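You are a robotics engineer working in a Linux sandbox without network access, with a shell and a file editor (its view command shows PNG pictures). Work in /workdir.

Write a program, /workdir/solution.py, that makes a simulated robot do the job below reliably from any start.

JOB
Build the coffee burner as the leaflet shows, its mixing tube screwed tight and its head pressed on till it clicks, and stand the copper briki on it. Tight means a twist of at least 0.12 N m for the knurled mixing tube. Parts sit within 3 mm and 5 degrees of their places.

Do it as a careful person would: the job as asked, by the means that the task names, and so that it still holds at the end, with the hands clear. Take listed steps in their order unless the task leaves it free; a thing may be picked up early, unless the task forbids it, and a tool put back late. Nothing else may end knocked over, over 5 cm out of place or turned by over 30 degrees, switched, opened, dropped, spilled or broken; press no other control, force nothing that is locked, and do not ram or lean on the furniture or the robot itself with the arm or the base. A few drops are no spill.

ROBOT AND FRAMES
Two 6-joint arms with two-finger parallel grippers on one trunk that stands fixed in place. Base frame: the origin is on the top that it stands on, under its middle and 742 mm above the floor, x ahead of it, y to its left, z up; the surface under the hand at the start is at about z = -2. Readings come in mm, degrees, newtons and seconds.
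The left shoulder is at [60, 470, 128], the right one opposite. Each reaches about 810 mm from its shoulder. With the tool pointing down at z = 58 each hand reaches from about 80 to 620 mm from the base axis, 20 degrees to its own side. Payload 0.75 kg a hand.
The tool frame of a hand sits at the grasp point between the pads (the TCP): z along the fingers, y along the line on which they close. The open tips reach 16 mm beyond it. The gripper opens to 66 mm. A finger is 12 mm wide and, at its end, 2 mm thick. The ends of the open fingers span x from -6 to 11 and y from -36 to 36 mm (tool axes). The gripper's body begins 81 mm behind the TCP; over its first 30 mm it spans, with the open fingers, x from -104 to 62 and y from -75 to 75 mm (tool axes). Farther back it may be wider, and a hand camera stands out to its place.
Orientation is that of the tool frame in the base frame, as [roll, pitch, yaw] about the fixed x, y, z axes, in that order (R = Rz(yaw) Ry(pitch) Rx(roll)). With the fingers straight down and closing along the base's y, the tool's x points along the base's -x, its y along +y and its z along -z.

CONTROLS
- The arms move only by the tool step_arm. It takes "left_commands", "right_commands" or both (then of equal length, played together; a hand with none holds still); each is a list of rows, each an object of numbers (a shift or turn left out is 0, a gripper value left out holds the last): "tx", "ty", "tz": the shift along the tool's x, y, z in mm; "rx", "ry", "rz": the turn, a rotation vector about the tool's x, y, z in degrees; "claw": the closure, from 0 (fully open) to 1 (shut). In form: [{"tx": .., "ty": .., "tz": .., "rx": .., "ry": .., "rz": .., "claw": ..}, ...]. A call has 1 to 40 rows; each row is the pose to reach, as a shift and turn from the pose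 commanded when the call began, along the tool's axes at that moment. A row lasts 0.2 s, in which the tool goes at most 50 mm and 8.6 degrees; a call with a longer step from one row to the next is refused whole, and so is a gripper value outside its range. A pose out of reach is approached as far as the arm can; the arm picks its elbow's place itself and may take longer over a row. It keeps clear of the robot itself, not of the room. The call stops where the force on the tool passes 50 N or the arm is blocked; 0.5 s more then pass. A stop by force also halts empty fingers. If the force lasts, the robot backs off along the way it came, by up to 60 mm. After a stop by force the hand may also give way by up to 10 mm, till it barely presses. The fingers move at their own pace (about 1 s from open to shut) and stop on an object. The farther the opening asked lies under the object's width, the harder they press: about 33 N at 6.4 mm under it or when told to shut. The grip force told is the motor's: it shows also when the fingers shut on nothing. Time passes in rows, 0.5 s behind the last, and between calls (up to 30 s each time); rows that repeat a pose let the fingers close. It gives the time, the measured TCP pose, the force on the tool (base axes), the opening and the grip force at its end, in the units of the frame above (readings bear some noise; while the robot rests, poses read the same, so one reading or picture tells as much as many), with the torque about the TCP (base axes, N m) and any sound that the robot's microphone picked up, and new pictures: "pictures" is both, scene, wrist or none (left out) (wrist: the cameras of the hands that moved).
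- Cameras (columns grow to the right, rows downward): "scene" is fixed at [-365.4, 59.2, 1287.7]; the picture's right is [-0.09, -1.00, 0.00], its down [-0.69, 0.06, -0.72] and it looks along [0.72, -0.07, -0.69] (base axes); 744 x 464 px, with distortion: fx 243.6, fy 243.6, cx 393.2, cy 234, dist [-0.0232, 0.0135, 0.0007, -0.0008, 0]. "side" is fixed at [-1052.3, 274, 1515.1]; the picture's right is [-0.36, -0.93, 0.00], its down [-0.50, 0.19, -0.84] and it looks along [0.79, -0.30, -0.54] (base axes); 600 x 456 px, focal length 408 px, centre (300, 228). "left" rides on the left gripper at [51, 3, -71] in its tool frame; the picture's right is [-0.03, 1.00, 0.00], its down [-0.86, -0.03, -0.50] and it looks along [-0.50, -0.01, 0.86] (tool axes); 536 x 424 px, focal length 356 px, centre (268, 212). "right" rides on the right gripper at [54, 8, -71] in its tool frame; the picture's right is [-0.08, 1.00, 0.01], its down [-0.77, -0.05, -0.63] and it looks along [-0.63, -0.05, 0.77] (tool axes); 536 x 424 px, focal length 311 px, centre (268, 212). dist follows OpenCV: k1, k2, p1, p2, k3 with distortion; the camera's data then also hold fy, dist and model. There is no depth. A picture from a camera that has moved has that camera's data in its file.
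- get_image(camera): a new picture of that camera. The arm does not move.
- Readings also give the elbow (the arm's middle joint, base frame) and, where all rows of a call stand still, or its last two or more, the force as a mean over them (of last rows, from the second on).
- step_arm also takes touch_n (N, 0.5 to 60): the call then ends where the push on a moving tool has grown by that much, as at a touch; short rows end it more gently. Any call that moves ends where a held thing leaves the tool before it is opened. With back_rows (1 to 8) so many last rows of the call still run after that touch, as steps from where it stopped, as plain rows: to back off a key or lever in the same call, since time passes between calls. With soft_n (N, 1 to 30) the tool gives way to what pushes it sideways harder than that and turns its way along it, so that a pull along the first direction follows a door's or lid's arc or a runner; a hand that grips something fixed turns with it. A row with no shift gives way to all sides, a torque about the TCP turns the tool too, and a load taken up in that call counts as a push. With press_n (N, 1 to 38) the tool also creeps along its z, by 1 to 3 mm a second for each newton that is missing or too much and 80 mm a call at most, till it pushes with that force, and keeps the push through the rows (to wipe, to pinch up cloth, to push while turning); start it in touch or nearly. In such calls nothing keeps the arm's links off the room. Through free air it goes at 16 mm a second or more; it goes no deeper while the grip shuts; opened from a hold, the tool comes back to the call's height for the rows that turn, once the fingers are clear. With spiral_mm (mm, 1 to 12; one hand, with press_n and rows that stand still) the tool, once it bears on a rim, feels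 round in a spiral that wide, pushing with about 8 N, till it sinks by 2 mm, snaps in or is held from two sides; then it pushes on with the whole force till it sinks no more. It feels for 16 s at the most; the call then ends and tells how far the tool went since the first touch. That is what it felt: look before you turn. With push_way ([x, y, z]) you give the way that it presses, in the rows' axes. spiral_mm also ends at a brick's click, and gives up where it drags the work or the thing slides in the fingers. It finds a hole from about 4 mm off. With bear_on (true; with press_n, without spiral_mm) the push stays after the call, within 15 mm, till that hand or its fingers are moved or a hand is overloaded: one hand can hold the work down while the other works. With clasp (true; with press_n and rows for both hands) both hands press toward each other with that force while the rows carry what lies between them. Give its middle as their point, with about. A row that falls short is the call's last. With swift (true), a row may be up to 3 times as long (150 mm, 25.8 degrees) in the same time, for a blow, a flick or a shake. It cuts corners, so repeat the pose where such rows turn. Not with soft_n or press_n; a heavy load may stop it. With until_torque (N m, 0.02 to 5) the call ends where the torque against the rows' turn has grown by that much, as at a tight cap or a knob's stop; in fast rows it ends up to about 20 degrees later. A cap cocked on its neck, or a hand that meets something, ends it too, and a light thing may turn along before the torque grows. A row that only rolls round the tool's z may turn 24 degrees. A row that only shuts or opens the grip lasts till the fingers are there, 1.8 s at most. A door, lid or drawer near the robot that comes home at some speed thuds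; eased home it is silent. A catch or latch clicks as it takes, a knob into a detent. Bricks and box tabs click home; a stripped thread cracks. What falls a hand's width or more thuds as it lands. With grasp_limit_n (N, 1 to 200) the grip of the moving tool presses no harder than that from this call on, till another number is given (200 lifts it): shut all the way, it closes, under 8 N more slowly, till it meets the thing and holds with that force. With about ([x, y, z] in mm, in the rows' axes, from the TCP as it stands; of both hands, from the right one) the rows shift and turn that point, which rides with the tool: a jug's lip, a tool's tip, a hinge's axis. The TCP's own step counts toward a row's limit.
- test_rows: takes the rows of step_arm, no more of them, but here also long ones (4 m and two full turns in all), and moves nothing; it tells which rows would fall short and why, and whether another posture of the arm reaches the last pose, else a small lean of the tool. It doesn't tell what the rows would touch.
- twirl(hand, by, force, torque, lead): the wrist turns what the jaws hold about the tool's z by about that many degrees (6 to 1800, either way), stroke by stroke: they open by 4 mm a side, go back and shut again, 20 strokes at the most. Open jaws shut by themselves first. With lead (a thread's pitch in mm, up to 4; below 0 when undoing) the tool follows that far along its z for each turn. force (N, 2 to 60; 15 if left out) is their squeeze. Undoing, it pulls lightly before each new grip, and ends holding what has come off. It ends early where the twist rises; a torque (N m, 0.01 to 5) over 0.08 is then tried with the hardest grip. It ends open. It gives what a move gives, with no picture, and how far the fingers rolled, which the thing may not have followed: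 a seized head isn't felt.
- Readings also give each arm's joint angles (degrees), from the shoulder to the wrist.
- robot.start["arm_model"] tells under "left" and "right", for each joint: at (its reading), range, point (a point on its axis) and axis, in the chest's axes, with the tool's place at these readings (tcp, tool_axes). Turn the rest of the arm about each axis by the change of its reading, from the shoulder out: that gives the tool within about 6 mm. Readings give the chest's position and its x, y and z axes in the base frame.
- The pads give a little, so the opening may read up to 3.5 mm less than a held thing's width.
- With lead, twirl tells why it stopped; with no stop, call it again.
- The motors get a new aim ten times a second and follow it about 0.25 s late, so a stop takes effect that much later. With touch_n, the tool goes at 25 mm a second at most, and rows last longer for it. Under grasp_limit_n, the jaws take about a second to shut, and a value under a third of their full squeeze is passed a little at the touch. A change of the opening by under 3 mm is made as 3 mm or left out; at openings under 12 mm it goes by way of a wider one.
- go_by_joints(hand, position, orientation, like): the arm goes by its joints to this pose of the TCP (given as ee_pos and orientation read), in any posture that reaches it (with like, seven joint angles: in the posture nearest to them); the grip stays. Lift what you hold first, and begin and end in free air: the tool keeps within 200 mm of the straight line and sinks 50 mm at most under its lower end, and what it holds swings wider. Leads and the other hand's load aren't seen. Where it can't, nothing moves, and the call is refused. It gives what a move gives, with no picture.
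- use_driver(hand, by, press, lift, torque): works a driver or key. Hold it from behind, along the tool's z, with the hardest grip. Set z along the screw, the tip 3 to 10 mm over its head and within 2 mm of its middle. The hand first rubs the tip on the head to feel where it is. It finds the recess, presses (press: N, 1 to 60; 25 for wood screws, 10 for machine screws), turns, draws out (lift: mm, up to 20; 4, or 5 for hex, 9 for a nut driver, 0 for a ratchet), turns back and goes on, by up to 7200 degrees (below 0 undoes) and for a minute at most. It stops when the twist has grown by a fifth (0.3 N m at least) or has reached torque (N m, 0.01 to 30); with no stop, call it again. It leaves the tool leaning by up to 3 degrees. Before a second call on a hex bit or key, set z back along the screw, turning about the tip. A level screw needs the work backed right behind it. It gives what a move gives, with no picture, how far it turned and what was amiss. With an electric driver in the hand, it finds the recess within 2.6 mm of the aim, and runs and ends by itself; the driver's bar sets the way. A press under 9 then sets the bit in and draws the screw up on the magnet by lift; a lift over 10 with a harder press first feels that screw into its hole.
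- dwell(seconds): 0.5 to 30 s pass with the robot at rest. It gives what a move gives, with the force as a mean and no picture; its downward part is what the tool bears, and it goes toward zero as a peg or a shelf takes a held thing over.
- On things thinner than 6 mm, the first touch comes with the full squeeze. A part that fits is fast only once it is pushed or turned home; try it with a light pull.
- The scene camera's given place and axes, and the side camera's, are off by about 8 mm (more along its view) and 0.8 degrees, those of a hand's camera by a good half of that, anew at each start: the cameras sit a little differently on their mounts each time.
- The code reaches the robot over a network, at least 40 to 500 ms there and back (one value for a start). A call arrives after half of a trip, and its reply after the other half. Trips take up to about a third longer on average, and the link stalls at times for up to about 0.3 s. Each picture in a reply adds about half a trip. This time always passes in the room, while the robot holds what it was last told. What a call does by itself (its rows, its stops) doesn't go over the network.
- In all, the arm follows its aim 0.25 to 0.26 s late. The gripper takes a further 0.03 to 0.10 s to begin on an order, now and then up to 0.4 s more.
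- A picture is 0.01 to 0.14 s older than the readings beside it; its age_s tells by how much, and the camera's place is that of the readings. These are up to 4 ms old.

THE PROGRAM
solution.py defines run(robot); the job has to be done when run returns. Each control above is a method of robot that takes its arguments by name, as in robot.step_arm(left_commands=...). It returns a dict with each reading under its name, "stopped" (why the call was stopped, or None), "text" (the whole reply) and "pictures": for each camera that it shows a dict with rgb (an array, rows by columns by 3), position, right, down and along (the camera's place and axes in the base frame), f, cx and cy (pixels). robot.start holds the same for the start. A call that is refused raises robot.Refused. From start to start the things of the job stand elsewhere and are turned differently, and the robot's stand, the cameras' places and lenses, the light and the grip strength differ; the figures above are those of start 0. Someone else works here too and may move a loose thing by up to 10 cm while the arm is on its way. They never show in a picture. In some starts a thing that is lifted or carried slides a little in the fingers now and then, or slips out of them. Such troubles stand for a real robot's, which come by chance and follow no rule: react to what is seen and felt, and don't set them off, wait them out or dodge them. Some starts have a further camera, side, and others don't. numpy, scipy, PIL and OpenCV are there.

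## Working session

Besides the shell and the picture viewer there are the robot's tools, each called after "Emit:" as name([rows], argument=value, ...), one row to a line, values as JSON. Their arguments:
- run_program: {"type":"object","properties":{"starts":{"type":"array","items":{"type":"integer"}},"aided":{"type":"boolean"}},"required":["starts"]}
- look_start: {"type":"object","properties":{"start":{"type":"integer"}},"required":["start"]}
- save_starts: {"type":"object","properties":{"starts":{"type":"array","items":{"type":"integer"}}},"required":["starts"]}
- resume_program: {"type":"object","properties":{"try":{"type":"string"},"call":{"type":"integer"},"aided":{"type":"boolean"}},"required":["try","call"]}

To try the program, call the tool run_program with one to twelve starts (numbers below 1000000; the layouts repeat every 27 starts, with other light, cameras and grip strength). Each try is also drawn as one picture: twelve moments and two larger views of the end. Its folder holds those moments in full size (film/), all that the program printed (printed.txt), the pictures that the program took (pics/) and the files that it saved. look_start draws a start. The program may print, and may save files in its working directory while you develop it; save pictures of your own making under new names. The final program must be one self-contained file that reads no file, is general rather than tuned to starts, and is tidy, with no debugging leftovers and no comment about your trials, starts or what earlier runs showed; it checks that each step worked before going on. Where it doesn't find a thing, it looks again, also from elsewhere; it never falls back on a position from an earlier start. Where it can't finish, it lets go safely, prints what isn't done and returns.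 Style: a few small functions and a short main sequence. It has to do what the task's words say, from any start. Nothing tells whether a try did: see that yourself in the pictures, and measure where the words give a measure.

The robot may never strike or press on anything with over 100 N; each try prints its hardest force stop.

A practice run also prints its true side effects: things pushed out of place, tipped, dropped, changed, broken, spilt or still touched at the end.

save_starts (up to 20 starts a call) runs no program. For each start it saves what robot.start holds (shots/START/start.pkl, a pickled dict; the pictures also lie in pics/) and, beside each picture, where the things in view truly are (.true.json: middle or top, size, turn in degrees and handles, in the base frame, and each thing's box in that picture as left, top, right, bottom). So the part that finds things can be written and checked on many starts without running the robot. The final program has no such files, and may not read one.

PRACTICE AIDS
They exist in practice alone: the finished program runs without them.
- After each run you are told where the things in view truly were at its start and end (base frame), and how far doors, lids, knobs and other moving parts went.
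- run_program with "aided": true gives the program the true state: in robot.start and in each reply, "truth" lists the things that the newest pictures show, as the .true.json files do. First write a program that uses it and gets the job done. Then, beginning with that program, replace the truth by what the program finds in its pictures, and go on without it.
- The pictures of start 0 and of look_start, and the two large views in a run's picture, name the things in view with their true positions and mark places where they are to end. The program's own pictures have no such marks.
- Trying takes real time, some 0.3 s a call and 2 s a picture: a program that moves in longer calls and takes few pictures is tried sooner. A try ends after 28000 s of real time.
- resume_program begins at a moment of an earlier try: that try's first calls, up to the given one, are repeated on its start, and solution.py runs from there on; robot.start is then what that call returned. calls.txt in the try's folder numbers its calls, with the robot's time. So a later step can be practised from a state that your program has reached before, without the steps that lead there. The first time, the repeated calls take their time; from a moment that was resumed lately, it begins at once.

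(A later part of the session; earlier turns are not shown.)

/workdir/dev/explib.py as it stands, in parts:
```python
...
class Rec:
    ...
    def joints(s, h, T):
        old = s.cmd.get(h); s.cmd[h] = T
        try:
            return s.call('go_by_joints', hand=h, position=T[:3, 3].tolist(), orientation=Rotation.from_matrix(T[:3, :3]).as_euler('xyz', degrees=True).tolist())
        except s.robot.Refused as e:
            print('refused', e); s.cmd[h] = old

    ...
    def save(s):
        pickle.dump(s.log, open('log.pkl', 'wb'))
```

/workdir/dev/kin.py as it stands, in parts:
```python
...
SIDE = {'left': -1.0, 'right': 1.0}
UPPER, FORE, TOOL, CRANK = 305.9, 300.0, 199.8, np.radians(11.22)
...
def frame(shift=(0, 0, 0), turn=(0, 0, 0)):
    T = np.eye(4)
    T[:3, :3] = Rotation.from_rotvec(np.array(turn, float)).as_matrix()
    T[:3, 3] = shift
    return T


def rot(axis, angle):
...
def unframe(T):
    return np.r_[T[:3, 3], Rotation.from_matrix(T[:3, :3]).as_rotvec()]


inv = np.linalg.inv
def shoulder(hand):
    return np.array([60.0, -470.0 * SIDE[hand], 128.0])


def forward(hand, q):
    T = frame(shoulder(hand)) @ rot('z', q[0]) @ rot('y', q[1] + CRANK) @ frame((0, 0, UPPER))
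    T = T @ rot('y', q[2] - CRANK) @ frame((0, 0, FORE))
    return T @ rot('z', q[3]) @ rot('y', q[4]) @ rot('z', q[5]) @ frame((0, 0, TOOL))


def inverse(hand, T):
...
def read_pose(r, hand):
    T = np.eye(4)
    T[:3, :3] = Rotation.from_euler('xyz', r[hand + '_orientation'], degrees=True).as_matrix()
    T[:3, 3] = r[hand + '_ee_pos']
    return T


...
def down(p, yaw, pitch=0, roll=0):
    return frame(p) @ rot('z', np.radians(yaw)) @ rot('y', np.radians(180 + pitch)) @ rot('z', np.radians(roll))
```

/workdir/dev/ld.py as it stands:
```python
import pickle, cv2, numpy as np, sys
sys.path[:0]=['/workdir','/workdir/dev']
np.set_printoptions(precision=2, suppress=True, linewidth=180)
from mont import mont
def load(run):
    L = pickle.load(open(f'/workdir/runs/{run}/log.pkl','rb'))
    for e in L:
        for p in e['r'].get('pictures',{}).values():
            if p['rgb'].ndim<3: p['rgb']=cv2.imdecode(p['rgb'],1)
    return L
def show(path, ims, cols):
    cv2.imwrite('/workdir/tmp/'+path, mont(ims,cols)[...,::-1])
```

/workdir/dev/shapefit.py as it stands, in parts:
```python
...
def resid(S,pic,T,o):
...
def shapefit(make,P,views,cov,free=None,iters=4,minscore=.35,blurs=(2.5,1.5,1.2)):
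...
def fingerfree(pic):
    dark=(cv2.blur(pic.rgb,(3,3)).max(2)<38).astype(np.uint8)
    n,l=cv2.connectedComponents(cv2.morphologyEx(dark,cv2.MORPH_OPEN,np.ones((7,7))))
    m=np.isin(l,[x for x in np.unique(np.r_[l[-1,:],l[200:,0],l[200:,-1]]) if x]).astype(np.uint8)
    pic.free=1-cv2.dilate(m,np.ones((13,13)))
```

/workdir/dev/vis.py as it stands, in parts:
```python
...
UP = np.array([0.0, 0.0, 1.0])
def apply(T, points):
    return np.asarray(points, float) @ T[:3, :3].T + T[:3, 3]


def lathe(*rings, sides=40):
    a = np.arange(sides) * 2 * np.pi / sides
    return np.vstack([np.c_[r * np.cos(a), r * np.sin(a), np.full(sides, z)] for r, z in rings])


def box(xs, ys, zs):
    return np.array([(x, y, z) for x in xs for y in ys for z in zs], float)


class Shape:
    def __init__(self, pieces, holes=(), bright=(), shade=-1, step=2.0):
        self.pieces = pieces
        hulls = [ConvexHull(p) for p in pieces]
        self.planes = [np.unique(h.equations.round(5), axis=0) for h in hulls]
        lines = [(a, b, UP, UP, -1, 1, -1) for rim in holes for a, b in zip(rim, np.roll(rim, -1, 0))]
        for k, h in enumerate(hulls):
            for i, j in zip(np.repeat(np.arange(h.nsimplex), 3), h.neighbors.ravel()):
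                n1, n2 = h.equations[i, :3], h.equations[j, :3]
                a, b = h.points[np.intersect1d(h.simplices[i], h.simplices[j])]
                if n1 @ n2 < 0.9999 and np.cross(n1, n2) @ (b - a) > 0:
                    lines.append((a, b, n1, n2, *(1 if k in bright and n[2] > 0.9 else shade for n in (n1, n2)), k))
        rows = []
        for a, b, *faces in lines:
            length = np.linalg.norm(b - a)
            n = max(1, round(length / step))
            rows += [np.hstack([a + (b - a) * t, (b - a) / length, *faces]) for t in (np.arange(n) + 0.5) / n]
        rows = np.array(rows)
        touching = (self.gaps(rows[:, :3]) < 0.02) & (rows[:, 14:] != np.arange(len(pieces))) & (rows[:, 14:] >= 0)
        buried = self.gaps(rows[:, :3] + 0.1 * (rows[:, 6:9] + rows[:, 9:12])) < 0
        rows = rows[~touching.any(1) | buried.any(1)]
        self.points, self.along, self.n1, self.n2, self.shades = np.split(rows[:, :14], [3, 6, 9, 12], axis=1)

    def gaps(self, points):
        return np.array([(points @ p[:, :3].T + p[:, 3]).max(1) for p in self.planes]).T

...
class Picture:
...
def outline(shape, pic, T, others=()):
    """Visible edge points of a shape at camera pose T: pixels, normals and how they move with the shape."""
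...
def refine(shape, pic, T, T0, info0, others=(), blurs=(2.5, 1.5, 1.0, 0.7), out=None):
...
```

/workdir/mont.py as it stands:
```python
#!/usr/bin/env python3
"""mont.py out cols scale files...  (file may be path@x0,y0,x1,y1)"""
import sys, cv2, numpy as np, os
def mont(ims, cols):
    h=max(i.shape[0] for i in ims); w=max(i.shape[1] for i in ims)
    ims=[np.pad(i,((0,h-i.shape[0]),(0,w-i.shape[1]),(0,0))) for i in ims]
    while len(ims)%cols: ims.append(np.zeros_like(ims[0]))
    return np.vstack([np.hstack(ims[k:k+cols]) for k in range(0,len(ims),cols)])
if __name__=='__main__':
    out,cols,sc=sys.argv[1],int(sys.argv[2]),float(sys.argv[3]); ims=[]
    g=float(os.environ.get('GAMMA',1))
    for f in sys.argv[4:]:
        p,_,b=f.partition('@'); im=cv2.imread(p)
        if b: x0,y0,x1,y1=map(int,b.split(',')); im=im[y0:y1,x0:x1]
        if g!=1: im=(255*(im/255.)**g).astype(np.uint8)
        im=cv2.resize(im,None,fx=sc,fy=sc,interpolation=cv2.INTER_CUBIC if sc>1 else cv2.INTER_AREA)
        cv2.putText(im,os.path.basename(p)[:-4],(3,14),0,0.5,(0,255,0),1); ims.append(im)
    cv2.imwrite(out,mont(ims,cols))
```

View /workdir/tmp/a.png

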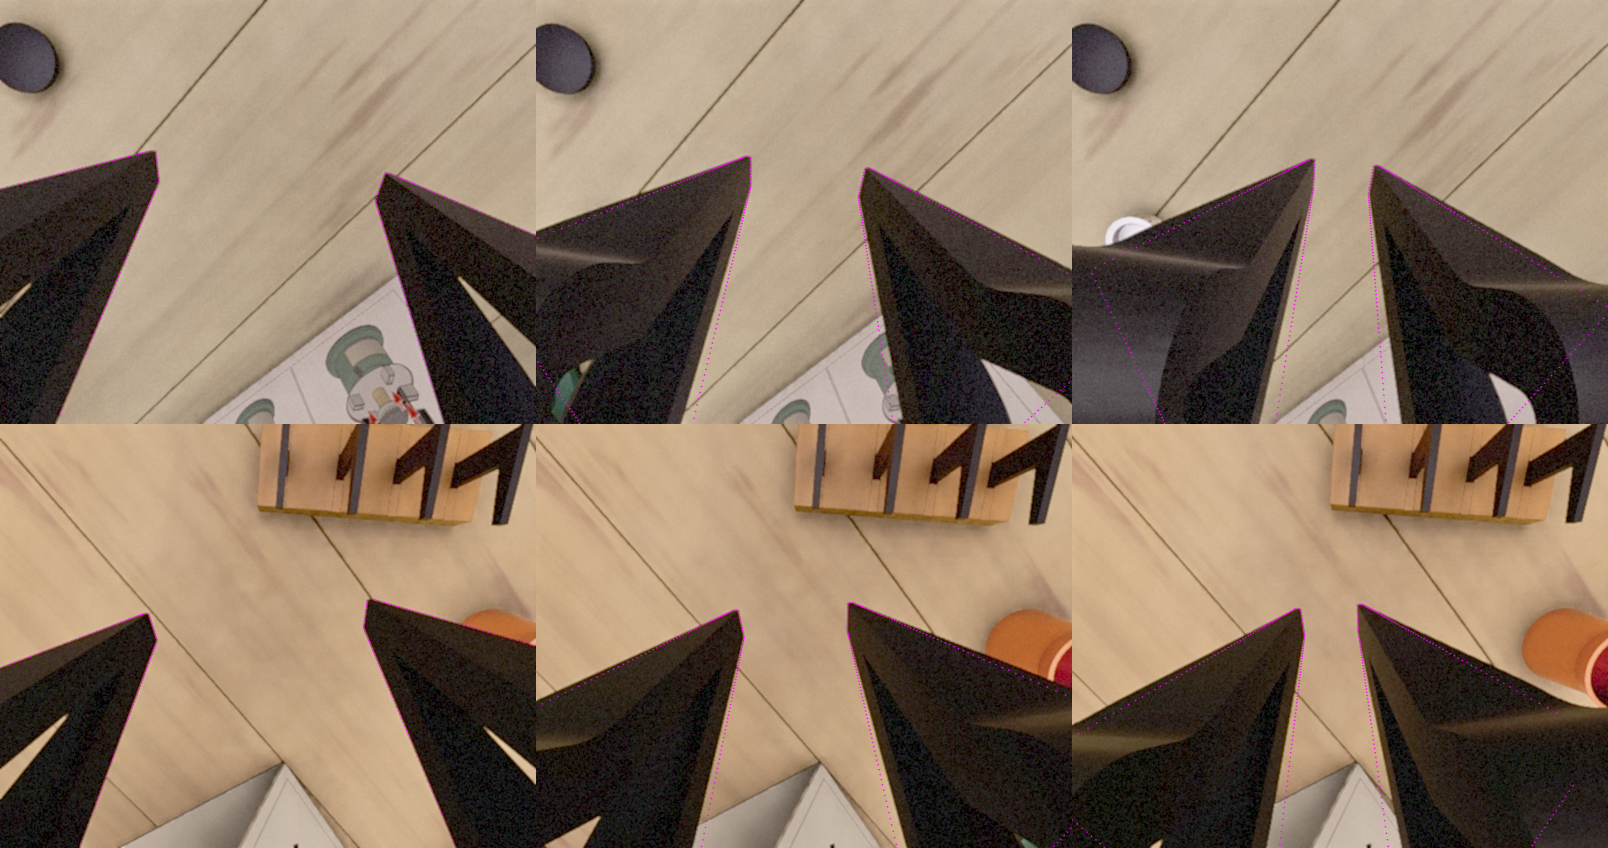

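```bash
cd /workdir; sed -i '1i import os; os.environ["OMP_NUM_THREADS"]="1"; os.environ["OPENBLAS_NUM_THREADS"]="1"' dev/ld.py; cat > tmp/k.py <<'EOF'
import sys,time; sys.path.insert(0,'/workdir/dev')
from shapefit import *
def fingers(p,w=66):
    f=np.vstack([box((p['x0'],p['x1']),(p['y0'],p['t']),(p['z'],)),[(p['X0'],p['yi'],-45),(p['X0'],p['Y'],-45),(p['X1'],p['yi'],-45),(p['X1'],p['Y'],-45)]])
    return Shape([(f+[0,w/2,0])*[1,s,1] for s in (1,-1)],step=1.0)
P={'x0': -3.79, 'x1': 6.16, 't': 1.4, 'z': 16, 'X0': -18, 'X1': 25, 'Y': 16, 'yi': 3,'y0':0}
C=[]
for run in ('005_start4','005_start11','005_start17'):
    L=load(run)
    for h in ('left','right'):
        F=[e['r'] for e in L if e['tag']=='fingers' and h in e['r']['pictures']][:4]
        pics=[Picture(r['pictures'][h]) for r in F]
        C.append(dict(pics=pics,w=[r[h+'_gripper_width'] for r in F],T0=inv(pics[0].pose)@read_pose(F[0],h)))
cov=np.diag([3,3,4,.006,.006,.006])**2
free=[k for k in P]
for c in C: c['T']=fit(fingers(P),c['pics'][0],c['T0'],cov)[0]
for it in range(12):
    n=len(free); H=np.eye(n+36)*1e-3; g=np.zeros(n+36); sc=[]
    for ci,c in enumerate(C):
        ix=np.r_[n+6*ci+np.arange(6),np.arange(n)]
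        for pic,w in zip(c['pics'],c['w']):
            S=fingers(P,w); o={}; sc.append(refine(S,pic,c['T'],c['T'],np.eye(6)*1e9,blurs=(4 if it<6 else 1.,),out=o)[2])
            r,J=resid(S,pic,c['T'],o); D=np.array([(r-resid(fingers({**P,k:P[k]+.02},w),pic,c['T'],o)[0])/.02 for k in free]).T
            ww=o['w']*(np.abs(D).max(1)<15); A=np.c_[J,D]
            H[np.ix_(ix,ix)]+=(A.T*ww)@A; g[ix]+=A.T@(ww*r)
        H[np.ix_(ix[:6],ix[:6])]+=inv(cov); g[ix[:6]]-=inv(cov)@unframe(inv(c['T0'])@c['T'])
    d=np.linalg.solve(H,g)
    for k,x in zip(free,d): P[k]=round(float(P[k]+x),2)
    for ci,c in enumerate(C): e=d[n+6*ci:n+6*ci+6]; c['T']=c['T']@frame(e[:3],e[3:])
print(np.mean(sc),P)
for c in C:
    for pic,w in zip(c['pics'][:1],c['w']):
        T2,_,s,n=fit(fingers(P,w),pic,c['T0'],cov); d=unframe(inv(c['T'])@T2); d[3:]*=57.3; e=unframe(inv(c['T0'])@c['T']); e[3:]*=57.3; print(round(s,2),d,e)
D=[]
S=fingers(P)
for i in range(0,40):
    s=pickle.load(open(f'shots/{i}/start.pkl','rb'))
    for h in ('left','right'):
        pic=Picture(s['pictures'][h]); T0=inv(pic.pose)@read_pose(s,h); T,_,sc,n=fit(S,pic,T0,cov)
        if sc>.5: D.append(unframe(inv(T0)@T))
D=np.array(D); D[:,3:]*=57.3; print(len(D),D.mean(0),D.std(0))
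EOF
time python3 tmp/k.py
cat > tmp/k2.py <<'EOF'
import sys,time; sys.path.insert(0,'/workdir/dev')
from shapefit import *
def body(p):
    Q=[rot('z',k*np.pi/2) for k in range(4)]
    sl=np.array([(p['s0'],-p['sw'],p['zl']),(p['s1'],-p['sw'],p['zl']),(p['s1'],p['sw'],p['zl']),(p['s0'],p['sw'],p['zl'])])
    return Shape([lathe((62.7,p['zb']),(62.7,p['zt']),sides=72),*[apply(q,box((p['r0'],p['r1']),(-p['w'],p['w']),(p['zt']-2,112))) for q in Q],
       lathe((p['rb'],0),(p['rb'],p['hb']),sides=48),lathe((p['rc'],3),(p['rc'],p['zb']),sides=48), lathe((p['rs'],p['zt']-2),(p['rs'],p['zs']),sides=16)],
       holes=[lathe((p['ri'],p['zt']),sides=72)]+[apply(q,sl) for q in Q],bright=range(5), step=3)
P={'zt': 93.4, 'zb': 88.6, 'rc': 45, 'rb': 60, 'hb': 4, 'rs': 4.75, 'zs': 101.3, 'r0': 39.62, 'r1': 60.36, 'w': 5.46, 'ri': 60.9, 's0': 41.95, 's1': 58, 'sw': 3, 'zl': 112}
S=body(P); out={}
for run in ('005_start4','005_start11','005_start17'):
    L=load(run); t=[t for t in L[0]['r']['truth'] if t['name']=='burner body'][0]
    s=(t['size'][0]+t['size'][2])/236
    W=frame((*t['centre'][:2],t['foot_top_z'][0]))@rot('z',np.radians(t['yaw']))@np.diag([s,s,s,1])
    V=[]
    for i,e in enumerate(L):
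      if e['tag'][:5] in('views','sweep','dithe') and e['r']['pictures']:
        h=list(e['r']['pictures'])[0]; pic=Picture(e['r']['pictures'][h]); fingerfree(pic)
        T,info,sc,n=fit(S,pic,inv(pic.pose)@W,np.diag([15,15,12,.04,.04,.04])**2)
        T,info,sc,n=refine(S,pic,T,T,np.eye(6)*1e-3,blurs=(1,.7,.7))
        r={k:v for k,v in e['r'].items() if k!='pictures'}
        V.append(dict(h=h,T=T,info=info,sc=sc,r=r,cam=pic.pose,tag=e['tag'],cmd=e['cmd'][h],prev=L[i-1]['cmd'][h]))
    out[run]=dict(W=W,s=s,V=V); print(np.array([v['sc'] for v in V]).min())
pickle.dump(out,open('tmp/views.pkl','wb'))
EOF
time python3 tmp/k2.py
```

```text
0.8205948689401522 {'x0': -0.77, 'x1': 9.05, 't': 1.61, 'z': 8.78, 'X0': -20.3, 'X1': 19.73, 'Y': 25.58, 'yi': 5.46, 'y0': 0.05}
0.83 [-0.01  0.03  0.05  0.02  0.02  0.01] [-0.62 -2.01  9.94  0.41 -0.22  0.28]
0.8 [-0.07 -0.05  0.07 -0.1  -0.06 -0.11] [-8.71 -7.55 11.1   0.21  0.26 -0.04]
0.88 [-0.04  0.03  0.03  0.05  0.02  0.02] [ 1.09  1.48  3.92  0.21 -0.    0.16]
0.93 [-0.   -0.02 -0.01 -0.03  0.04 -0.03] [ 0.24 -0.63  6.02 -0.18 -0.22 -0.21]
0.96 [ 0.1  -0.   -0.19 -0.04  0.1  -0.05] [ 7.51 -4.36 -0.88  0.37 -0.22  0.41]
0.98 [ 0.09 -0.03 -0.13 -0.06  0.07 -0.05] [ 0.44 -1.75  0.97 -0.38 -0.31  0.51]
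79 [ 0.15 -0.04  6.46  0.03  0.05  0.03] [4.17 3.21 4.72 0.22 0.23 0.28]
0.5080682658058896
0.5292307932639686
0.5703625091326929
real	0m45.964s
user	0m45.632s
sys	0m0.373s

real	0m33.264s
user	0m33.024s
sys	0m0.677s
```

```bash
cd /workdir; cat > tmp/k3.py <<'EOF'
import sys,time; sys.path.insert(0,'/workdir/dev')
from shapefit import *
from scipy.optimize import least_squares
out=pickle.load(open('tmp/views.pkl','rb'))
def loads(h,q):
    # how fast the hand's centre sinks per joint radian (m)
    c=lambda q:(forward(h,q)@[0,0,-120,1])[2]
    return np.array([(c(q)-c(q+e*1e-4))/1e-4 for e in np.eye(6)])/1000
for run,o in out.items():
  for h in ('left','right'):
    V=[v for v in o['V'] if v['h']==h]
    for v in V:
        v['q']=inverse(h,read_pose(v['r'],h)); v['g']=loads(h,v['q'])
    HE=np.mean([unframe(inv(read_pose(v['r'],h))@v['cam']) for v in V],0); HE=frame(HE[:3],HE[3:])
    def err(x,v):
        q=v['q']+x[:6]+x[6:12]*v['g']+x[19:25]*np.tanh(v['g']/0.01)
        C=forward(h,q)@frame(x[12:15],x[15:18])@HE
        T=v['T'].copy(); T[:3,3]*=1+x[18]
        return unframe(inv(T)@inv(C)@o['W']@frame(x[25:28],(0,0,x[28])))
    VV=[v for v in V if v['tag']=='views']
    for name,fl,bl in (('off',1e-6,1e-6),('flex',.2,1e-6),('flex+bl',.2,.02)):
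        sd=np.r_[[.05]*6,[fl]*6,[4]*3,[.006]*3,.004,[bl]*6,.5,.5,.5,.006]
        f=lambda x:np.r_[np.concatenate([err(x,v)/[1,1,1,.004,.004,.004] for v in VV]),x/sd]
        x=least_squares(f,np.zeros(29),x_scale=sd).x
        E=np.array([err(x,v) for v in VV]); E[:,3:]*=57.3
        print(run,h,name,'rms',E.std(0),'off',x[:6]*57.3, *(('flex',x[7:11]*57.3) if fl>.01 else ()),*(('bl',x[20:24]*57.3) if bl>.01 else ()))
    if run=='005_start11':
      for v in V:
        if v['tag'] in('sweep0','sweep1','sweep3','sweep4','sweep5'):
            # joint deviation that explains the picture
            d=least_squares(lambda d:np.r_[np.linalg.cholesky(v['info']).T@err(np.r_[x[:6]+d,x[6:19],np.zeros(6),x[25:]],v),d/.02],np.zeros(6)).x
            j=int(v['tag'][-1]); print(v['tag'],round(v['q'][j]*57.3,2),d*57.3)
EOF
time python3 tmp/k3.py
```

```text
005_start4 left off rms [0.4  0.63 0.88 0.07 0.14 0.07] off [-0.62  0.06 -0.42  2.54  0.65 -0.98]
005_start4 left flex rms [0.39 0.66 0.44 0.08 0.12 0.07] off [-0.58  1.34 -0.25  2.51  0.78 -0.89] flex [-2.48 -1.66  0.14  1.22]
005_start4 left flex+bl rms [0.37 0.65 0.44 0.08 0.12 0.07] off [-0.58  1.18 -0.14  2.51  0.79 -0.88] flex [-2.55 -1.98  0.43 -0.65] bl [ 0.19 -0.02 -0.01  0.05]
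005_start4 right off rms [0.16 0.23 0.23 0.12 0.1  0.06] off [ 0.85 -0.15  0.32 -0.75 -2.01 -1.1 ]
005_start4 right flex rms [0.16 0.19 0.17 0.11 0.1  0.06] off [ 0.86 -0.42  0.56 -0.74 -1.93 -1.  ] flex [ 0.4  -0.78  7.46  1.56]
005_start4 right flex+bl rms [0.15 0.23 0.17 0.11 0.1  0.06] off [ 0.87 -0.35  0.59 -0.75 -1.93 -0.99] flex [ 0.36 -1.17  2.45  1.17] bl [-0.06  0.09  0.1   0.03]
005_start11 left off rms [0.62 0.26 0.35 0.16 0.11 0.12] off [ 0.81 -0.35  0.03 -1.85  0.86 -1.83]
005_start11 left flex rms [0.64 0.25 0.37 0.13 0.1  0.1 ] off [ 0.82 -0.18  0.62 -1.85  0.96 -1.85] flex [-0.45 -2.32  5.37  3.68]
005_start11 left flex+bl rms [0.61 0.3  0.35 0.12 0.08 0.1 ] off [ 0.83 -0.11  0.87 -1.84  0.97 -1.84] flex [-0.56 -3.62 -2.01  0.62] bl [-0.02  0.14  0.18  0.12]
sweep0 -70.79 [ 0.13 -0.12  0.29 -0.07 -0.08  0.17]
sweep0 -71.63 [ 0.08 -0.06  0.18 -0.08  0.32  0.12]
sweep0 -71.28 [-0.01 -0.1   0.29 -0.02 -0.1   0.17]
sweep0 -70.36 [-0.06 -0.11  0.27  0.   -0.08  0.12]
sweep0 -68.9 [ 0.02 -0.06  0.29 -0.03 -0.09  0.11]
sweep0 -69.83 [ 0.   -0.14  0.33  0.08 -0.09  0.11]
sweep1 25.28 [ 0.04 -0.07  0.25  0.01  0.06  0.07]
sweep1 24.66 [ 0.01 -0.09  0.27  0.06 -0.1   0.06]
sweep1 24.66 [ 0.   -0.08  0.26  0.   -0.16  0.05]
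sweep1 25.12 [ 0.01 -0.09  0.2   0.01  0.02  0.06]
sweep1 26.38 [ 0.03 -0.11  0.28 -0.04 -0.15  0.09]
sweep1 26.48 [ 0.01 -0.18  0.43 -0.02 -0.23  0.08]
sweep3 -1.56 [ 0.06 -0.09  0.3  -0.01 -0.05  0.13]
sweep3 -3.27 [ 0.03 -0.1   0.29  0.03 -0.05  0.16]
sweep3 -2.06 [ 0.04 -0.13  0.33 -0.01 -0.1   0.09]
sweep3 -0.36 [ 0.04 -0.15  0.32 -0.07 -0.09  0.05]
sweep3 2.75 [ 0.03 -0.07  0.32 -0.1  -0.14  0.08]
sweep3 0.44 [ 0.03 -0.12  0.31  0.01 -0.07  0.08]
sweep4 86.52 [ 0.04 -0.16  0.36 -0.04 -0.12  0.09]
sweep4 84.14 [ 0.02 -0.15  0.36 -0.04 -0.05  0.07]
sweep4 85.92 [ 0.   -0.12  0.31  0.01 -0.18  0.05]
sweep4 87.74 [ 0.   -0.06  0.23  0.08 -0.31  0.04]
sweep4 91.11 [ 0.02 -0.16  0.37  0.01 -0.34  0.09]
sweep4 88.07 [ 0.   -0.16  0.36  0.03  0.03  0.06]
sweep5 -0.33 [ 0.05 -0.09  0.26 -0.02 -0.01  0.2 ]
sweep5 -2.0 [ 0.02 -0.08  0.27 -0.06  0.07  0.24]
sweep5 -1.03 [ 0.04 -0.14  0.38 -0.04 -0.14 -0.09]
sweep5 0.61 [ 0.01 -0.12  0.31  0.   -0.06  0.11]
sweep5 4.09 [ 0.02 -0.08  0.25  0.03 -0.04 -0.01]
sweep5 1.5 [ 0.   -0.1   0.25  0.02 -0.01  0.16]
005_start11 right off rms [0.37 0.37 0.26 0.1  0.07 0.07] off [ 0.06 -0.21  0.22  0.99 -0.95  2.23]
005_start11 right flex rms [0.29 0.35 0.18 0.09 0.06 0.07] off [ 0.06 -0.4   0.91  1.   -0.85  2.29] flex [ 0.23 -2.37  7.45  3.16]
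005_start11 right flex+bl rms [0.29 0.35 0.17 0.09 0.06 0.08] off [ 0.06 -0.31  0.98  1.   -0.86  2.29] flex [ 0.14 -3.09  4.72  1.95] bl [-0.05  0.16  0.05  0.05]
005_start17 left off rms [0.26 0.16 0.21 0.08 0.08 0.04] off [ 0.16 -0.03 -0.24 -0.54  0.14 -2.38]
005_start17 left flex rms [0.27 0.15 0.18 0.06 0.07 0.04] off [ 0.17  0.44  1.01 -0.55  0.13 -2.35] flex [-1.05 -4.22  0.31  2.62]
005_start17 left flex+bl rms [0.25 0.15 0.18 0.06 0.07 0.04] off [ 0.17  0.4   1.   -0.55  0.13 -2.35] flex [-1.12 -4.7  -1.78  1.27] bl [0.06 0.16 0.05 0.04]
005_start17 right off rms [0.15 0.18 0.13 0.1  0.08 0.05] off [ 1.21  0.17 -0.43 -1.64 -1.63 -0.54]
005_start17 right flex rms [0.18 0.16 0.13 0.08 0.08 0.05] off [ 1.22  0.35  0.24 -1.63 -1.59 -0.49] flex [-0.44 -2.21  4.43  1.07]
005_start17 right flex+bl rms [0.2  0.16 0.12 0.08 0.08 0.04] off [ 1.22  0.32  0.32 -1.63 -1.61 -0.49] flex [-0.48 -2.61  2.5   0.38] bl [0.05 0.05 0.04 0.04]
real	0m8.205s
user	0m8.133s
sys	0m0.044s
```

```bash
cd /workdir; cat >> dev/kin.py <<'EOF'


def jacobian(hand, q, point):
    """How a point riding with the tool (base frame) moves and turns per radian of each joint."""
    T = forward(hand, q)
    steps = [forward(hand, q + 1e-5 * e) @ inv(T) for e in np.eye(6)]
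    return np.array([unframe(frame(-point) @ s @ frame(point)) for s in steps]).T / 1e-5
EOF
cat > tmp/k4.py <<'EOF'
import sys,time; sys.path.insert(0,'/workdir/dev')
from ld import *; from kin import *
for run in ('005_start4','005_start11','005_start17'):
  L=load(run)
  for h in ('left','right'):
    E=[];TQ=[];Q=[]
    for e in L:
        if e['name']=='step_arm' and h+'_commands' in e['kw'] and e['tag']!='gripper':
            r=e['r']; T=read_pose(r,h); q=inverse(h,T); J=jacobian(h,q,T[:3,3])
            F=np.r_[np.array(r.get(h+'_mean force',r[h+'_force']))/1000,r[h+'_ft_torque']]
            E.append(np.degrees(q-inverse(h,e['cmd'][h]))); TQ.append(J.T@F); Q.append(q)
    E,TQ,Q=map(np.array,(E,TQ,Q))
    G=np.array([-jacobian(h,q,(forward(h,q)@[0,0,-120,1])[:3])[2]/1000 for q in Q])
    print(run,h)
    for j in range(6):
        A=np.c_[E[:,j],G[:,j],np.ones(len(E))] if j else np.c_[E[:,j],np.zeros(len(E)),np.ones(len(E))]
        c=np.linalg.lstsq(A,TQ[:,j],rcond=None)[0]
        print('  j',j,'K Nm/deg %.2f'%c[0],'sag deg/m %.2f const %.2f'%(-c[1]/c[0],-c[2]/c[0]),'res %.2f'%(TQ[:,j]-A@c).std(),'tq range',np.percentile(TQ[:,j],[2,98]),'E range',np.percentile(E[:,j],[2,98]))
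EOF
python3 tmp/k4.py
```

```text
005_start4 left
  j 0 K Nm/deg 0.62 sag deg/m -0.00 const -0.04 res 0.24 tq range [-0.42  0.55] E range [-0.38  0.42]
  j 1 K Nm/deg 0.40 sag deg/m 1.50 const -0.50 res 0.56 tq range [-1.04  1.42] E range [-0.03  1.69]
  j 2 K Nm/deg 1.51 sag deg/m 25.44 const -6.58 res 1.02 tq range [-2.22  2.42] E range [0.02 1.38]
  j 3 K Nm/deg 0.03 sag deg/m -45.63 const -1.07 res 0.12 tq range [-0.21  0.26] E range [-0.31  0.27]
  j 4 K Nm/deg 0.97 sag deg/m 45.97 const 0.17 res 0.72 tq range [-1.57  1.57] E range [-0.59  0.28]
  j 5 K Nm/deg 0.12 sag deg/m -3365326215.14 const -0.11 res 0.04 tq range [-0.09  0.09] E range [-0.57  0.5 ]
005_start4 right
  j 0 K Nm/deg 0.42 sag deg/m -0.00 const 0.08 res 0.26 tq range [-0.57  0.48] E range [-0.45  0.62]
  j 1 K Nm/deg -0.34 sag deg/m 11.41 const -2.55 res 0.85 tq range [-1.21  1.87] E range [0.25 2.25]
  j 2 K Nm/deg 2.11 sag deg/m 19.23 const -5.62 res 1.36 tq range [-2.83  3.1 ] E range [-0.54  1.44]
  j 3 K Nm/deg 0.10 sag deg/m 38.19 const 0.03 res 0.12 tq range [-0.23  0.24] E range [-0.47  0.23]
  j 4 K Nm/deg -1.63 sag deg/m -15.12 const 0.43 res 1.23 tq range [-2.39  2.43] E range [-0.35  0.77]
  j 5 K Nm/deg 0.09 sag deg/m 12684615708.17 const -0.11 res 0.04 tq range [-0.09  0.08] E range [-0.47  0.91]
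005_start11 left
  j 0 K Nm/deg 0.27 sag deg/m -0.00 const -0.19 res 0.22 tq range [-0.35  0.49] E range [-0.38  0.34]
  j 1 K Nm/deg 0.24 sag deg/m 2.34 const -1.12 res 0.57 tq range [-0.77  1.62] E range [0.06 1.52]
  j 2 K Nm/deg 2.78 sag deg/m 1.36 const 0.48 res 1.17 tq range [-2.41  2.54] E range [0.16 1.44]
  j 3 K Nm/deg 0.10 sag deg/m 6.05 const -0.40 res 0.10 tq range [-0.16  0.26] E range [-0.34  0.35]
  j 4 K Nm/deg 1.52 sag deg/m 22.63 const 0.04 res 0.86 tq range [-1.8   1.75] E range [-0.49  0.35]
  j 5 K Nm/deg 0.15 sag deg/m -2021561578.03 const -0.04 res 0.04 tq range [-0.1  0.1] E range [-0.51  0.49]
005_start11 right
  j 0 K Nm/deg 0.33 sag deg/m -0.00 const 0.21 res 0.24 tq range [-0.53  0.43] E range [-0.43  0.49]
  j 1 K Nm/deg -0.26 sag deg/m 6.47 const -0.95 res 0.69 tq range [-1.04  1.45] E range [-0.05  2.05]
  j 2 K Nm/deg 2.66 sag deg/m -3.27 const 1.64 res 1.23 tq range [-2.78  2.99] E range [-0.34  1.74]
  j 3 K Nm/deg -0.17 sag deg/m 3.66 const 0.01 res 0.11 tq range [-0.22  0.22] E range [-0.2   0.34]
  j 4 K Nm/deg -1.43 sag deg/m -8.51 const -0.08 res 1.23 tq range [-2.2   2.15] E range [-0.72  0.49]
  j 5 K Nm/deg 0.12 sag deg/m 34530132025.44 const -0.09 res 0.03 tq range [-0.08  0.1 ] E range [-0.54  0.48]
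005_start17 left
  j 0 K Nm/deg 0.64 sag deg/m -0.00 const -0.01 res 0.23 tq range [-0.47  0.58] E range [-0.42  0.38]
  j 1 K Nm/deg 0.54 sag deg/m 1.17 const -0.01 res 0.47 tq range [-0.81  1.25] E range [0.01 1.6 ]
  j 2 K Nm/deg 1.23 sag deg/m 28.33 const -7.41 res 1.03 tq range [-2.3   2.26] E range [0.24 1.23]
  j 3 K Nm/deg -0.01 sag deg/m 641.60 const 6.68 res 0.13 tq range [-0.21  0.26] E range [-0.35  0.33]
  j 4 K Nm/deg 1.69 sag deg/m 27.82 const 0.09 res 0.66 tq range [-1.65  1.61] E range [-0.58  0.29]
  j 5 K Nm/deg 0.09 sag deg/m 22619128096.72 const -0.23 res 0.04 tq range [-0.08  0.09] E range [-0.5   0.64]
005_start17 right
  j 0 K Nm/deg 0.54 sag deg/m -0.00 const 0.05 res 0.26 tq range [-0.58  0.55] E range [-0.33  0.3 ]
  j 1 K Nm/deg -0.55 sag deg/m 3.78 const -0.20 res 0.70 tq range [-0.95  1.81] E range [0.14 2.09]
  j 2 K Nm/deg 2.33 sag deg/m 5.40 const -1.02 res 1.57 tq range [-2.89  3.  ] E range [-0.05  1.72]
  j 3 K Nm/deg -0.07 sag deg/m -10.42 const 0.06 res 0.12 tq range [-0.24  0.25] E range [-0.28  0.43]
  j 4 K Nm/deg 0.89 sag deg/m 18.96 const -0.09 res 1.48 tq range [-2.69  2.35] E range [-0.55  0.36]
  j 5 K Nm/deg 0.13 sag deg/m -17527327262.35 const -0.05 res 0.03 tq range [-0.1   0.08] E range [-0.53  0.38]
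```

```bash
cd /workdir; cat > tmp/k4.py <<'EOF'
import sys,time; sys.path.insert(0,'/workdir/dev')
from ld import *; from kin import *
for run in ('005_start4','005_start11','005_start17'):
  L=load(run)
  for h in ('left','right'):
    A=[];Y=[]
    for e in L:
        if e['name']=='step_arm' and h+'_commands' in e['kw'] and e['tag']!='gripper':
            r=e['r']; T=read_pose(r,h); q=inverse(h,T); J=jacobian(h,q,T[:3,3]); J[:3]/=1000
            F=np.r_[np.array(r[h+'_force']),r[h+'_ft_torque']]
            E=np.degrees(q-inverse(h,e['cmd'][h])); Ji=inv(J.T)
            Jw=jacobian(h,q,(T@[0,0,-200,1])[:3])[2]/1000
            g=[Jw, J[2]-Jw, np.array([0,-np.sin(q[1]+CRANK)*.306,0,0,0,0])]
            A.append(np.c_[Ji*E,Ji@np.array(g).T]); Y.append(F)
    A=np.array(A);Y=np.array(Y)
    c=np.linalg.lstsq(A[:,:3].reshape(-1,9),Y[:,:3].ravel(),rcond=1e-4)[0]
    P=A@c
    print(run,h,'K',c[:5],'g',c[6:],'res',(Y-P).std(0)[:3],'of',Y.std(0)[:3],'tq ratio',[(P[:,k]@Y[:,k]/(P[:,k]@P[:,k])).round(2) for k in (3,4)])
EOF
python3 tmp/k4.py
```

```text
005_start4 left K [ 0.75  1.55  1.05  0.44 -2.25] g [ 1.5  -0.   -0.15] res [1.28 2.51 1.28] of [1.87 3.93 1.54] tq ratio [np.float64(0.02), np.float64(0.02)]
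005_start4 right K [ 0.3   1.16  0.84 -0.15 -2.34] g [ 1.47 -0.    5.19] res [1.87 3.95 2.11] of [2.57 6.61 2.25] tq ratio [np.float64(0.02), np.float64(0.01)]
005_start11 left K [ 0.32  1.51  1.23 -0.33 -2.38] g [ 2.05  0.   -1.1 ] res [1.11 2.68 1.36] of [1.94 4.59 1.52] tq ratio [np.float64(0.01), np.float64(-0.01)]
005_start11 right K [ 0.47  1.22  1.09  0.98 -1.81] g [1.45 0.   1.1 ] res [1.38 3.3  1.61] of [2.46 6.55 2.02] tq ratio [np.float64(0.02), np.float64(0.01)]
005_start17 left K [ 0.74  1.51  1.18 -0.42 -2.37] g [ 1.72  0.   -0.95] res [1.11 2.36 1.25] of [1.8  3.84 1.42] tq ratio [np.float64(0.0), np.float64(0.01)]
005_start17 right K [ 0.33  1.53  0.86  0.13 -3.06] g [0.86 0.   4.08] res [1.14 2.97 1.97] of [2.63 7.29 1.99] tq ratio [np.float64(0.01), np.float64(0.01)]
```

```bash
cd /workdir
cat > dev/mot.py <<'EOF'
from vis import *

PLAY = np.radians([0.25, 0.55, 0.45, 0.2, 0.2, 0.3])


def hand_balls(opening):
    """Balls (x, y, z, radius) that fill the gripper, in the tool frame."""
    t = np.linspace(0, 1, 10)[:, None] ** 1.5
    balls = [(1 - t) * [x0, s * (opening / 2 + 1.5), 14, 2] + t * [x1, s * (opening / 2 + 19), -55, 13]
             for x0, x1 in ((1, -19), (8, 19)) for s in (1, -1)]
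    return np.vstack(balls + [(0, y, -95, 23) for y in (-56, -28, 0, 28, 56)]
                     + [(52, 0, -85, 20), (-92, 0, -127, 36), (-45, 0, -135, 25), (0, 0, -140, 38), (0, 0, -170, 38)])


def arm_balls(hand, q, opening):
    balls, T = hand_balls(opening), forward(hand, q)
    elbow = apply(frame(shoulder(hand)) @ rot('z', q[0]) @ rot('y', q[1] + CRANK), UPPER * UP)
    forearm = np.linspace(np.r_[apply(T, -TOOL * UP), 40], np.r_[elbow, 35], 8)
    return np.vstack([np.c_[apply(T, balls[:, :3]), balls[:, 3]], forearm])


def clearance(balls, things):
    gap = 50.0
    for shape, T in things:
        P = apply(inv(T), balls[:, :3])
        near = np.maximum(shape.low - P, P - shape.high).max(1) - balls[:, 3] < gap
        if near.any():
            gap = min(gap, (shape.gaps(P[near]).min(1) - balls[near, 3]).min())
    return gap


def in_reach(q):
    return (np.all(q > np.radians([-170, -95, 30, -165, 14, -170])) and np.all(q < np.radians([170, 67, 172, 165, 122, 170])))


class Arm:
    def __init__(self, R, hand):
        self.R, self.hand = R, hand
        self.offset, self.sag = np.zeros(6), np.radians([0, 0.6, 0.6, 0, 0, 0])
        self.read(R.r)

    def read(self, r):
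        self.q = inverse(self.hand, read_pose(r, self.hand))

    def sync(self, T):
        self.read(self.R.joints(self.hand, T))
        self.aim = inverse(self.hand, T)

    def play(self, aims, **kw):
        rows = []
        for a, b in zip([self.aim] + aims, aims):
            path = [forward(self.hand, q) for q in np.linspace(a, b, 9)]
            steps = np.array([unframe(inv(p) @ n) for p, n in zip(path, path[1:])]) * 8
            n = int(max(np.linalg.norm(steps[:, :3], axis=1).max() / 35, np.linalg.norm(steps[:, 3:], axis=1).max() / 0.135)) + 1
            rows += list(np.linspace(a, b, n + 1)[1:])
        for i in range(0, len(rows), 20):
            r = self.R.rows(self.hand, [forward(self.hand, q) for q in rows[i:i + 20]], **(kw if i + 20 >= len(rows) else {}))
        self.aim = aims[-1]
        self.read(r)
        lag = self.q - self.aim
        self.sag = np.clip(self.sag, lag - PLAY, lag + PLAY)
        return r

    def nudge(self, change, **kw):
        aim = self.q + change - self.sag + np.sign(change) * PLAY
        return self.play([aim, aim], **kw)

    def settle(self, goal, tip, tol=0.4, tol_z=1.5):
        want = inverse(self.hand, goal) - self.offset
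        J = jacobian(self.hand, want + self.offset, apply(goal, tip)) / np.array([tol, tol, tol_z, .02, .02, .02])[:, None]
        for n in range(25):
            change = want - self.q
            if np.abs(J @ change).max() < 1:
                break
            best = None
            for mask in range(1, 64):
                use = (mask >> np.arange(6)) % 2 > 0
                step = np.zeros(6)
                step[use] = np.linalg.lstsq(J[:, use], J @ change, rcond=None)[0]
                cost = ((J @ (change - step)) ** 2).sum() + ((J[:, use] * JUMP[use]) ** 2).sum()
                if best is None or cost < best[0]: best = cost, step
            self.nudge(best[1])
        return n

JUMP = np.radians([0.12, 0.2, 0.2, 0.08, 0.15, 0.15])
EOF
python3 - <<'EOF'
s=open('/workdir/dev/vis.py').read()
s=s.replace("        self.pieces = pieces\n","        self.pieces = pieces\n        self.low, self.high = np.vstack(pieces).min(0), np.vstack(pieces).max(0)\n")
open('/workdir/dev/vis.py','w').write(s)
EOF
cat > dev/e3.py <<'EOF'

def run(robot):
    R = Rec(robot)
    try:
        main(R)
    finally:
        R.save()

def polar(h, waist, r, z, pitch=0, roll=0):
    a = np.radians(waist) * SIDE[h]
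    return down([60 + r * np.cos(a), shoulder(h)[1] + r * np.sin(a), z], np.degrees(a), pitch, roll * SIDE[h])

def main(R):
    rng = np.random.default_rng(0)
    A = {h: Arm(R, h) for h in SIDE}
    for h, a in A.items():
        T = read_pose(R.r, h); a.sync(down([T[0, 3] - 15, T[1, 3] - 25 * SIDE[h], max(T[2, 3] + 10, 250)], 0))
        a.play([inverse(h, polar(h, 0, 170, 320, 5))])
    for h, a in A.items():
        R.tag = 'survey'
        for w, r, z, p, ro in ((10, 160, 320, 10, 0), (45, 160, 320, 10, 0), (80, 160, 320, 10, 0), (112, 160, 320, 10, 0), (106, 270, 290, 12, 0), (82, 340, 280, 10, 0), (62, 340, 280, 10, 0), (40, 270, 300, 12, 0)):
            q = inverse(h, polar(h, w, r, z, p, ro)); assert in_reach(q), np.degrees(q)
            a.play([q, q], pictures='wrist')
        a.play([inverse(h, polar(h, 0, 170, 320, 5))])
    tr = {}
    for e in R.log:
        for t in e['r'].get('truth', []): tr[(t['name'], *np.round(np.array(t['centre'][:2]) / 9))] = t
    things = [(Shape([lathe((56, -10), (56, 50)), lathe((48, 50), (48, 100)), lathe((30, 100), (30, 650))], step=50), np.eye(4))]
    for t in tr.values():
        x, y, z = np.array(t['size']) / 2
        pts = box((-x, x), (-y, y), (-z, z))
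        if t['name'] == 'leaflet': pts[(pts[:, 2] > 0) & (pts[:, 1] < 0), 1] = 0
        things.append((Shape([pts], step=50), frame(t['centre']) @ rot('z', np.radians(t['yaw']))))
    if not any(k[0] == 'leaflet' for k in tr): things.append((Shape([box((420, 600), (-350, 350), (0, 280))], step=50), np.eye(4)))
    free = lambda h, q: clearance(arm_balls(h, q, 66), things) > 22 and arm_balls(h, q, 66)[:, 2].min() > 25
    def travel(a, q):
        up = lambda q: inverse(a.hand, polar(a.hand, np.degrees(q[0]) * SIDE[a.hand], 240, 300))
        for via in ([], [up(q)], [up(a.aim)], [up(a.aim), up(q)]):
            P = [a.aim] + via + [q]
            if all(free(a.hand, x) for u, v in zip(P, P[1:]) for x in np.linspace(u, v, 12)[1:]):
                return a.play(via + [q, q], pictures='wrist')
    for h, a in A.items():
        for t in tr.values():
            if t['name'] not in ('burner body', 'flame cap', 'burner head', 'knurled mixing tube', 'copper briki', 'pot rest rack'): continue
            body = t['name'] == 'burner body'
            if not body and (t['centre'][1] > 0) != (h == 'left'): continue
            B = np.array(t['centre']); big = t['name'] in ('copper briki', 'pot rest rack')
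            B[2] = 85 if body else 45 if big else B[2]
            u = B - shoulder(h); yaw = np.degrees(np.arctan2(u[1], u[0]))
            R.tag = t['name']; n = 0
            for k in range(300):
                T = down(B, yaw + rng.uniform(-60, 60), rng.uniform(-40, 15), rng.uniform(-80, 80))
                d = rng.uniform(140, 240) if body or big else rng.uniform(115, 160)
                T = T @ frame(-(np.array([52, 0, -71]) + d * np.array([-0.36, 0, 0.93])))
                q = inverse(h, T)
                if in_reach(q) and q[2] > .75 and q[4] > .4 and free(h, q) and travel(a, q):
                    n += 1
                    if n == (5 if body else 3): break
        if TEST:
            B = [t for t in tr.values() if t['name'] == 'burner body'][0]['centre']; u = B - shoulder(h); yaw = np.degrees(np.arctan2(u[1], u[0]))
            G = down([B[0], B[1], 190], yaw, 0 if np.hypot(*u[:2]) < 500 else -30, 90 * SIDE[h])
            if travel(a, inverse(h, G)):
                out = []
                for k in range(8):
                    R.tag = 'settle'
                    g = frame(rng.normal(0, 6, 3)) @ G
                    n = a.settle(g, (0, 0, 40))
                    p = apply(forward(h, a.q), (0, 0, 40))
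                    R.tag = 'drop'
                    a.nudge(np.radians([0, 1.1, 0, 0, 0, 0]))
                    out.append((n, *(apply(forward(h, a.q), (0, 0, 40)) - p).round(1).tolist()))
                print(h, np.degrees(a.q).round(), out)
        R.tag = 'home'
        travel(a, inverse(h, polar(h, 0, 170, 320, 5)))
TEST = True
EOF
cat > dev/cat.sh <<'EOF'
#!/bin/bash
cd /workdir/dev; cat "$@" | grep -v -E '^from (kin|vis|mot) import' > ../solution.py
EOF
chmod +x dev/cat.sh; dev/cat.sh kin.py vis.py mot.py explib.py e3.py; python3 -c "
from solution import *
for w, r, z, p, ro in ((0,170,320,5,0),(10, 160, 320, 10, 0), (106, 270, 290, 12, 0), (82, 340, 280, 10, 0), (40, 270, 300, 12, 0)): print(np.degrees(inverse('left',polar('left',w,r,z,p,ro))).round())
"
```

```text
[  0. -29. 100.   0. 115.   0.]
[-10. -28. 100.  -0. 119.  -0.]
[-106.   -8.   88.    0.  112.    0.]
[-82.   4.  76.   0. 110.   0.]
[-40.  -8.  86.   0. 114.  -0.]
```

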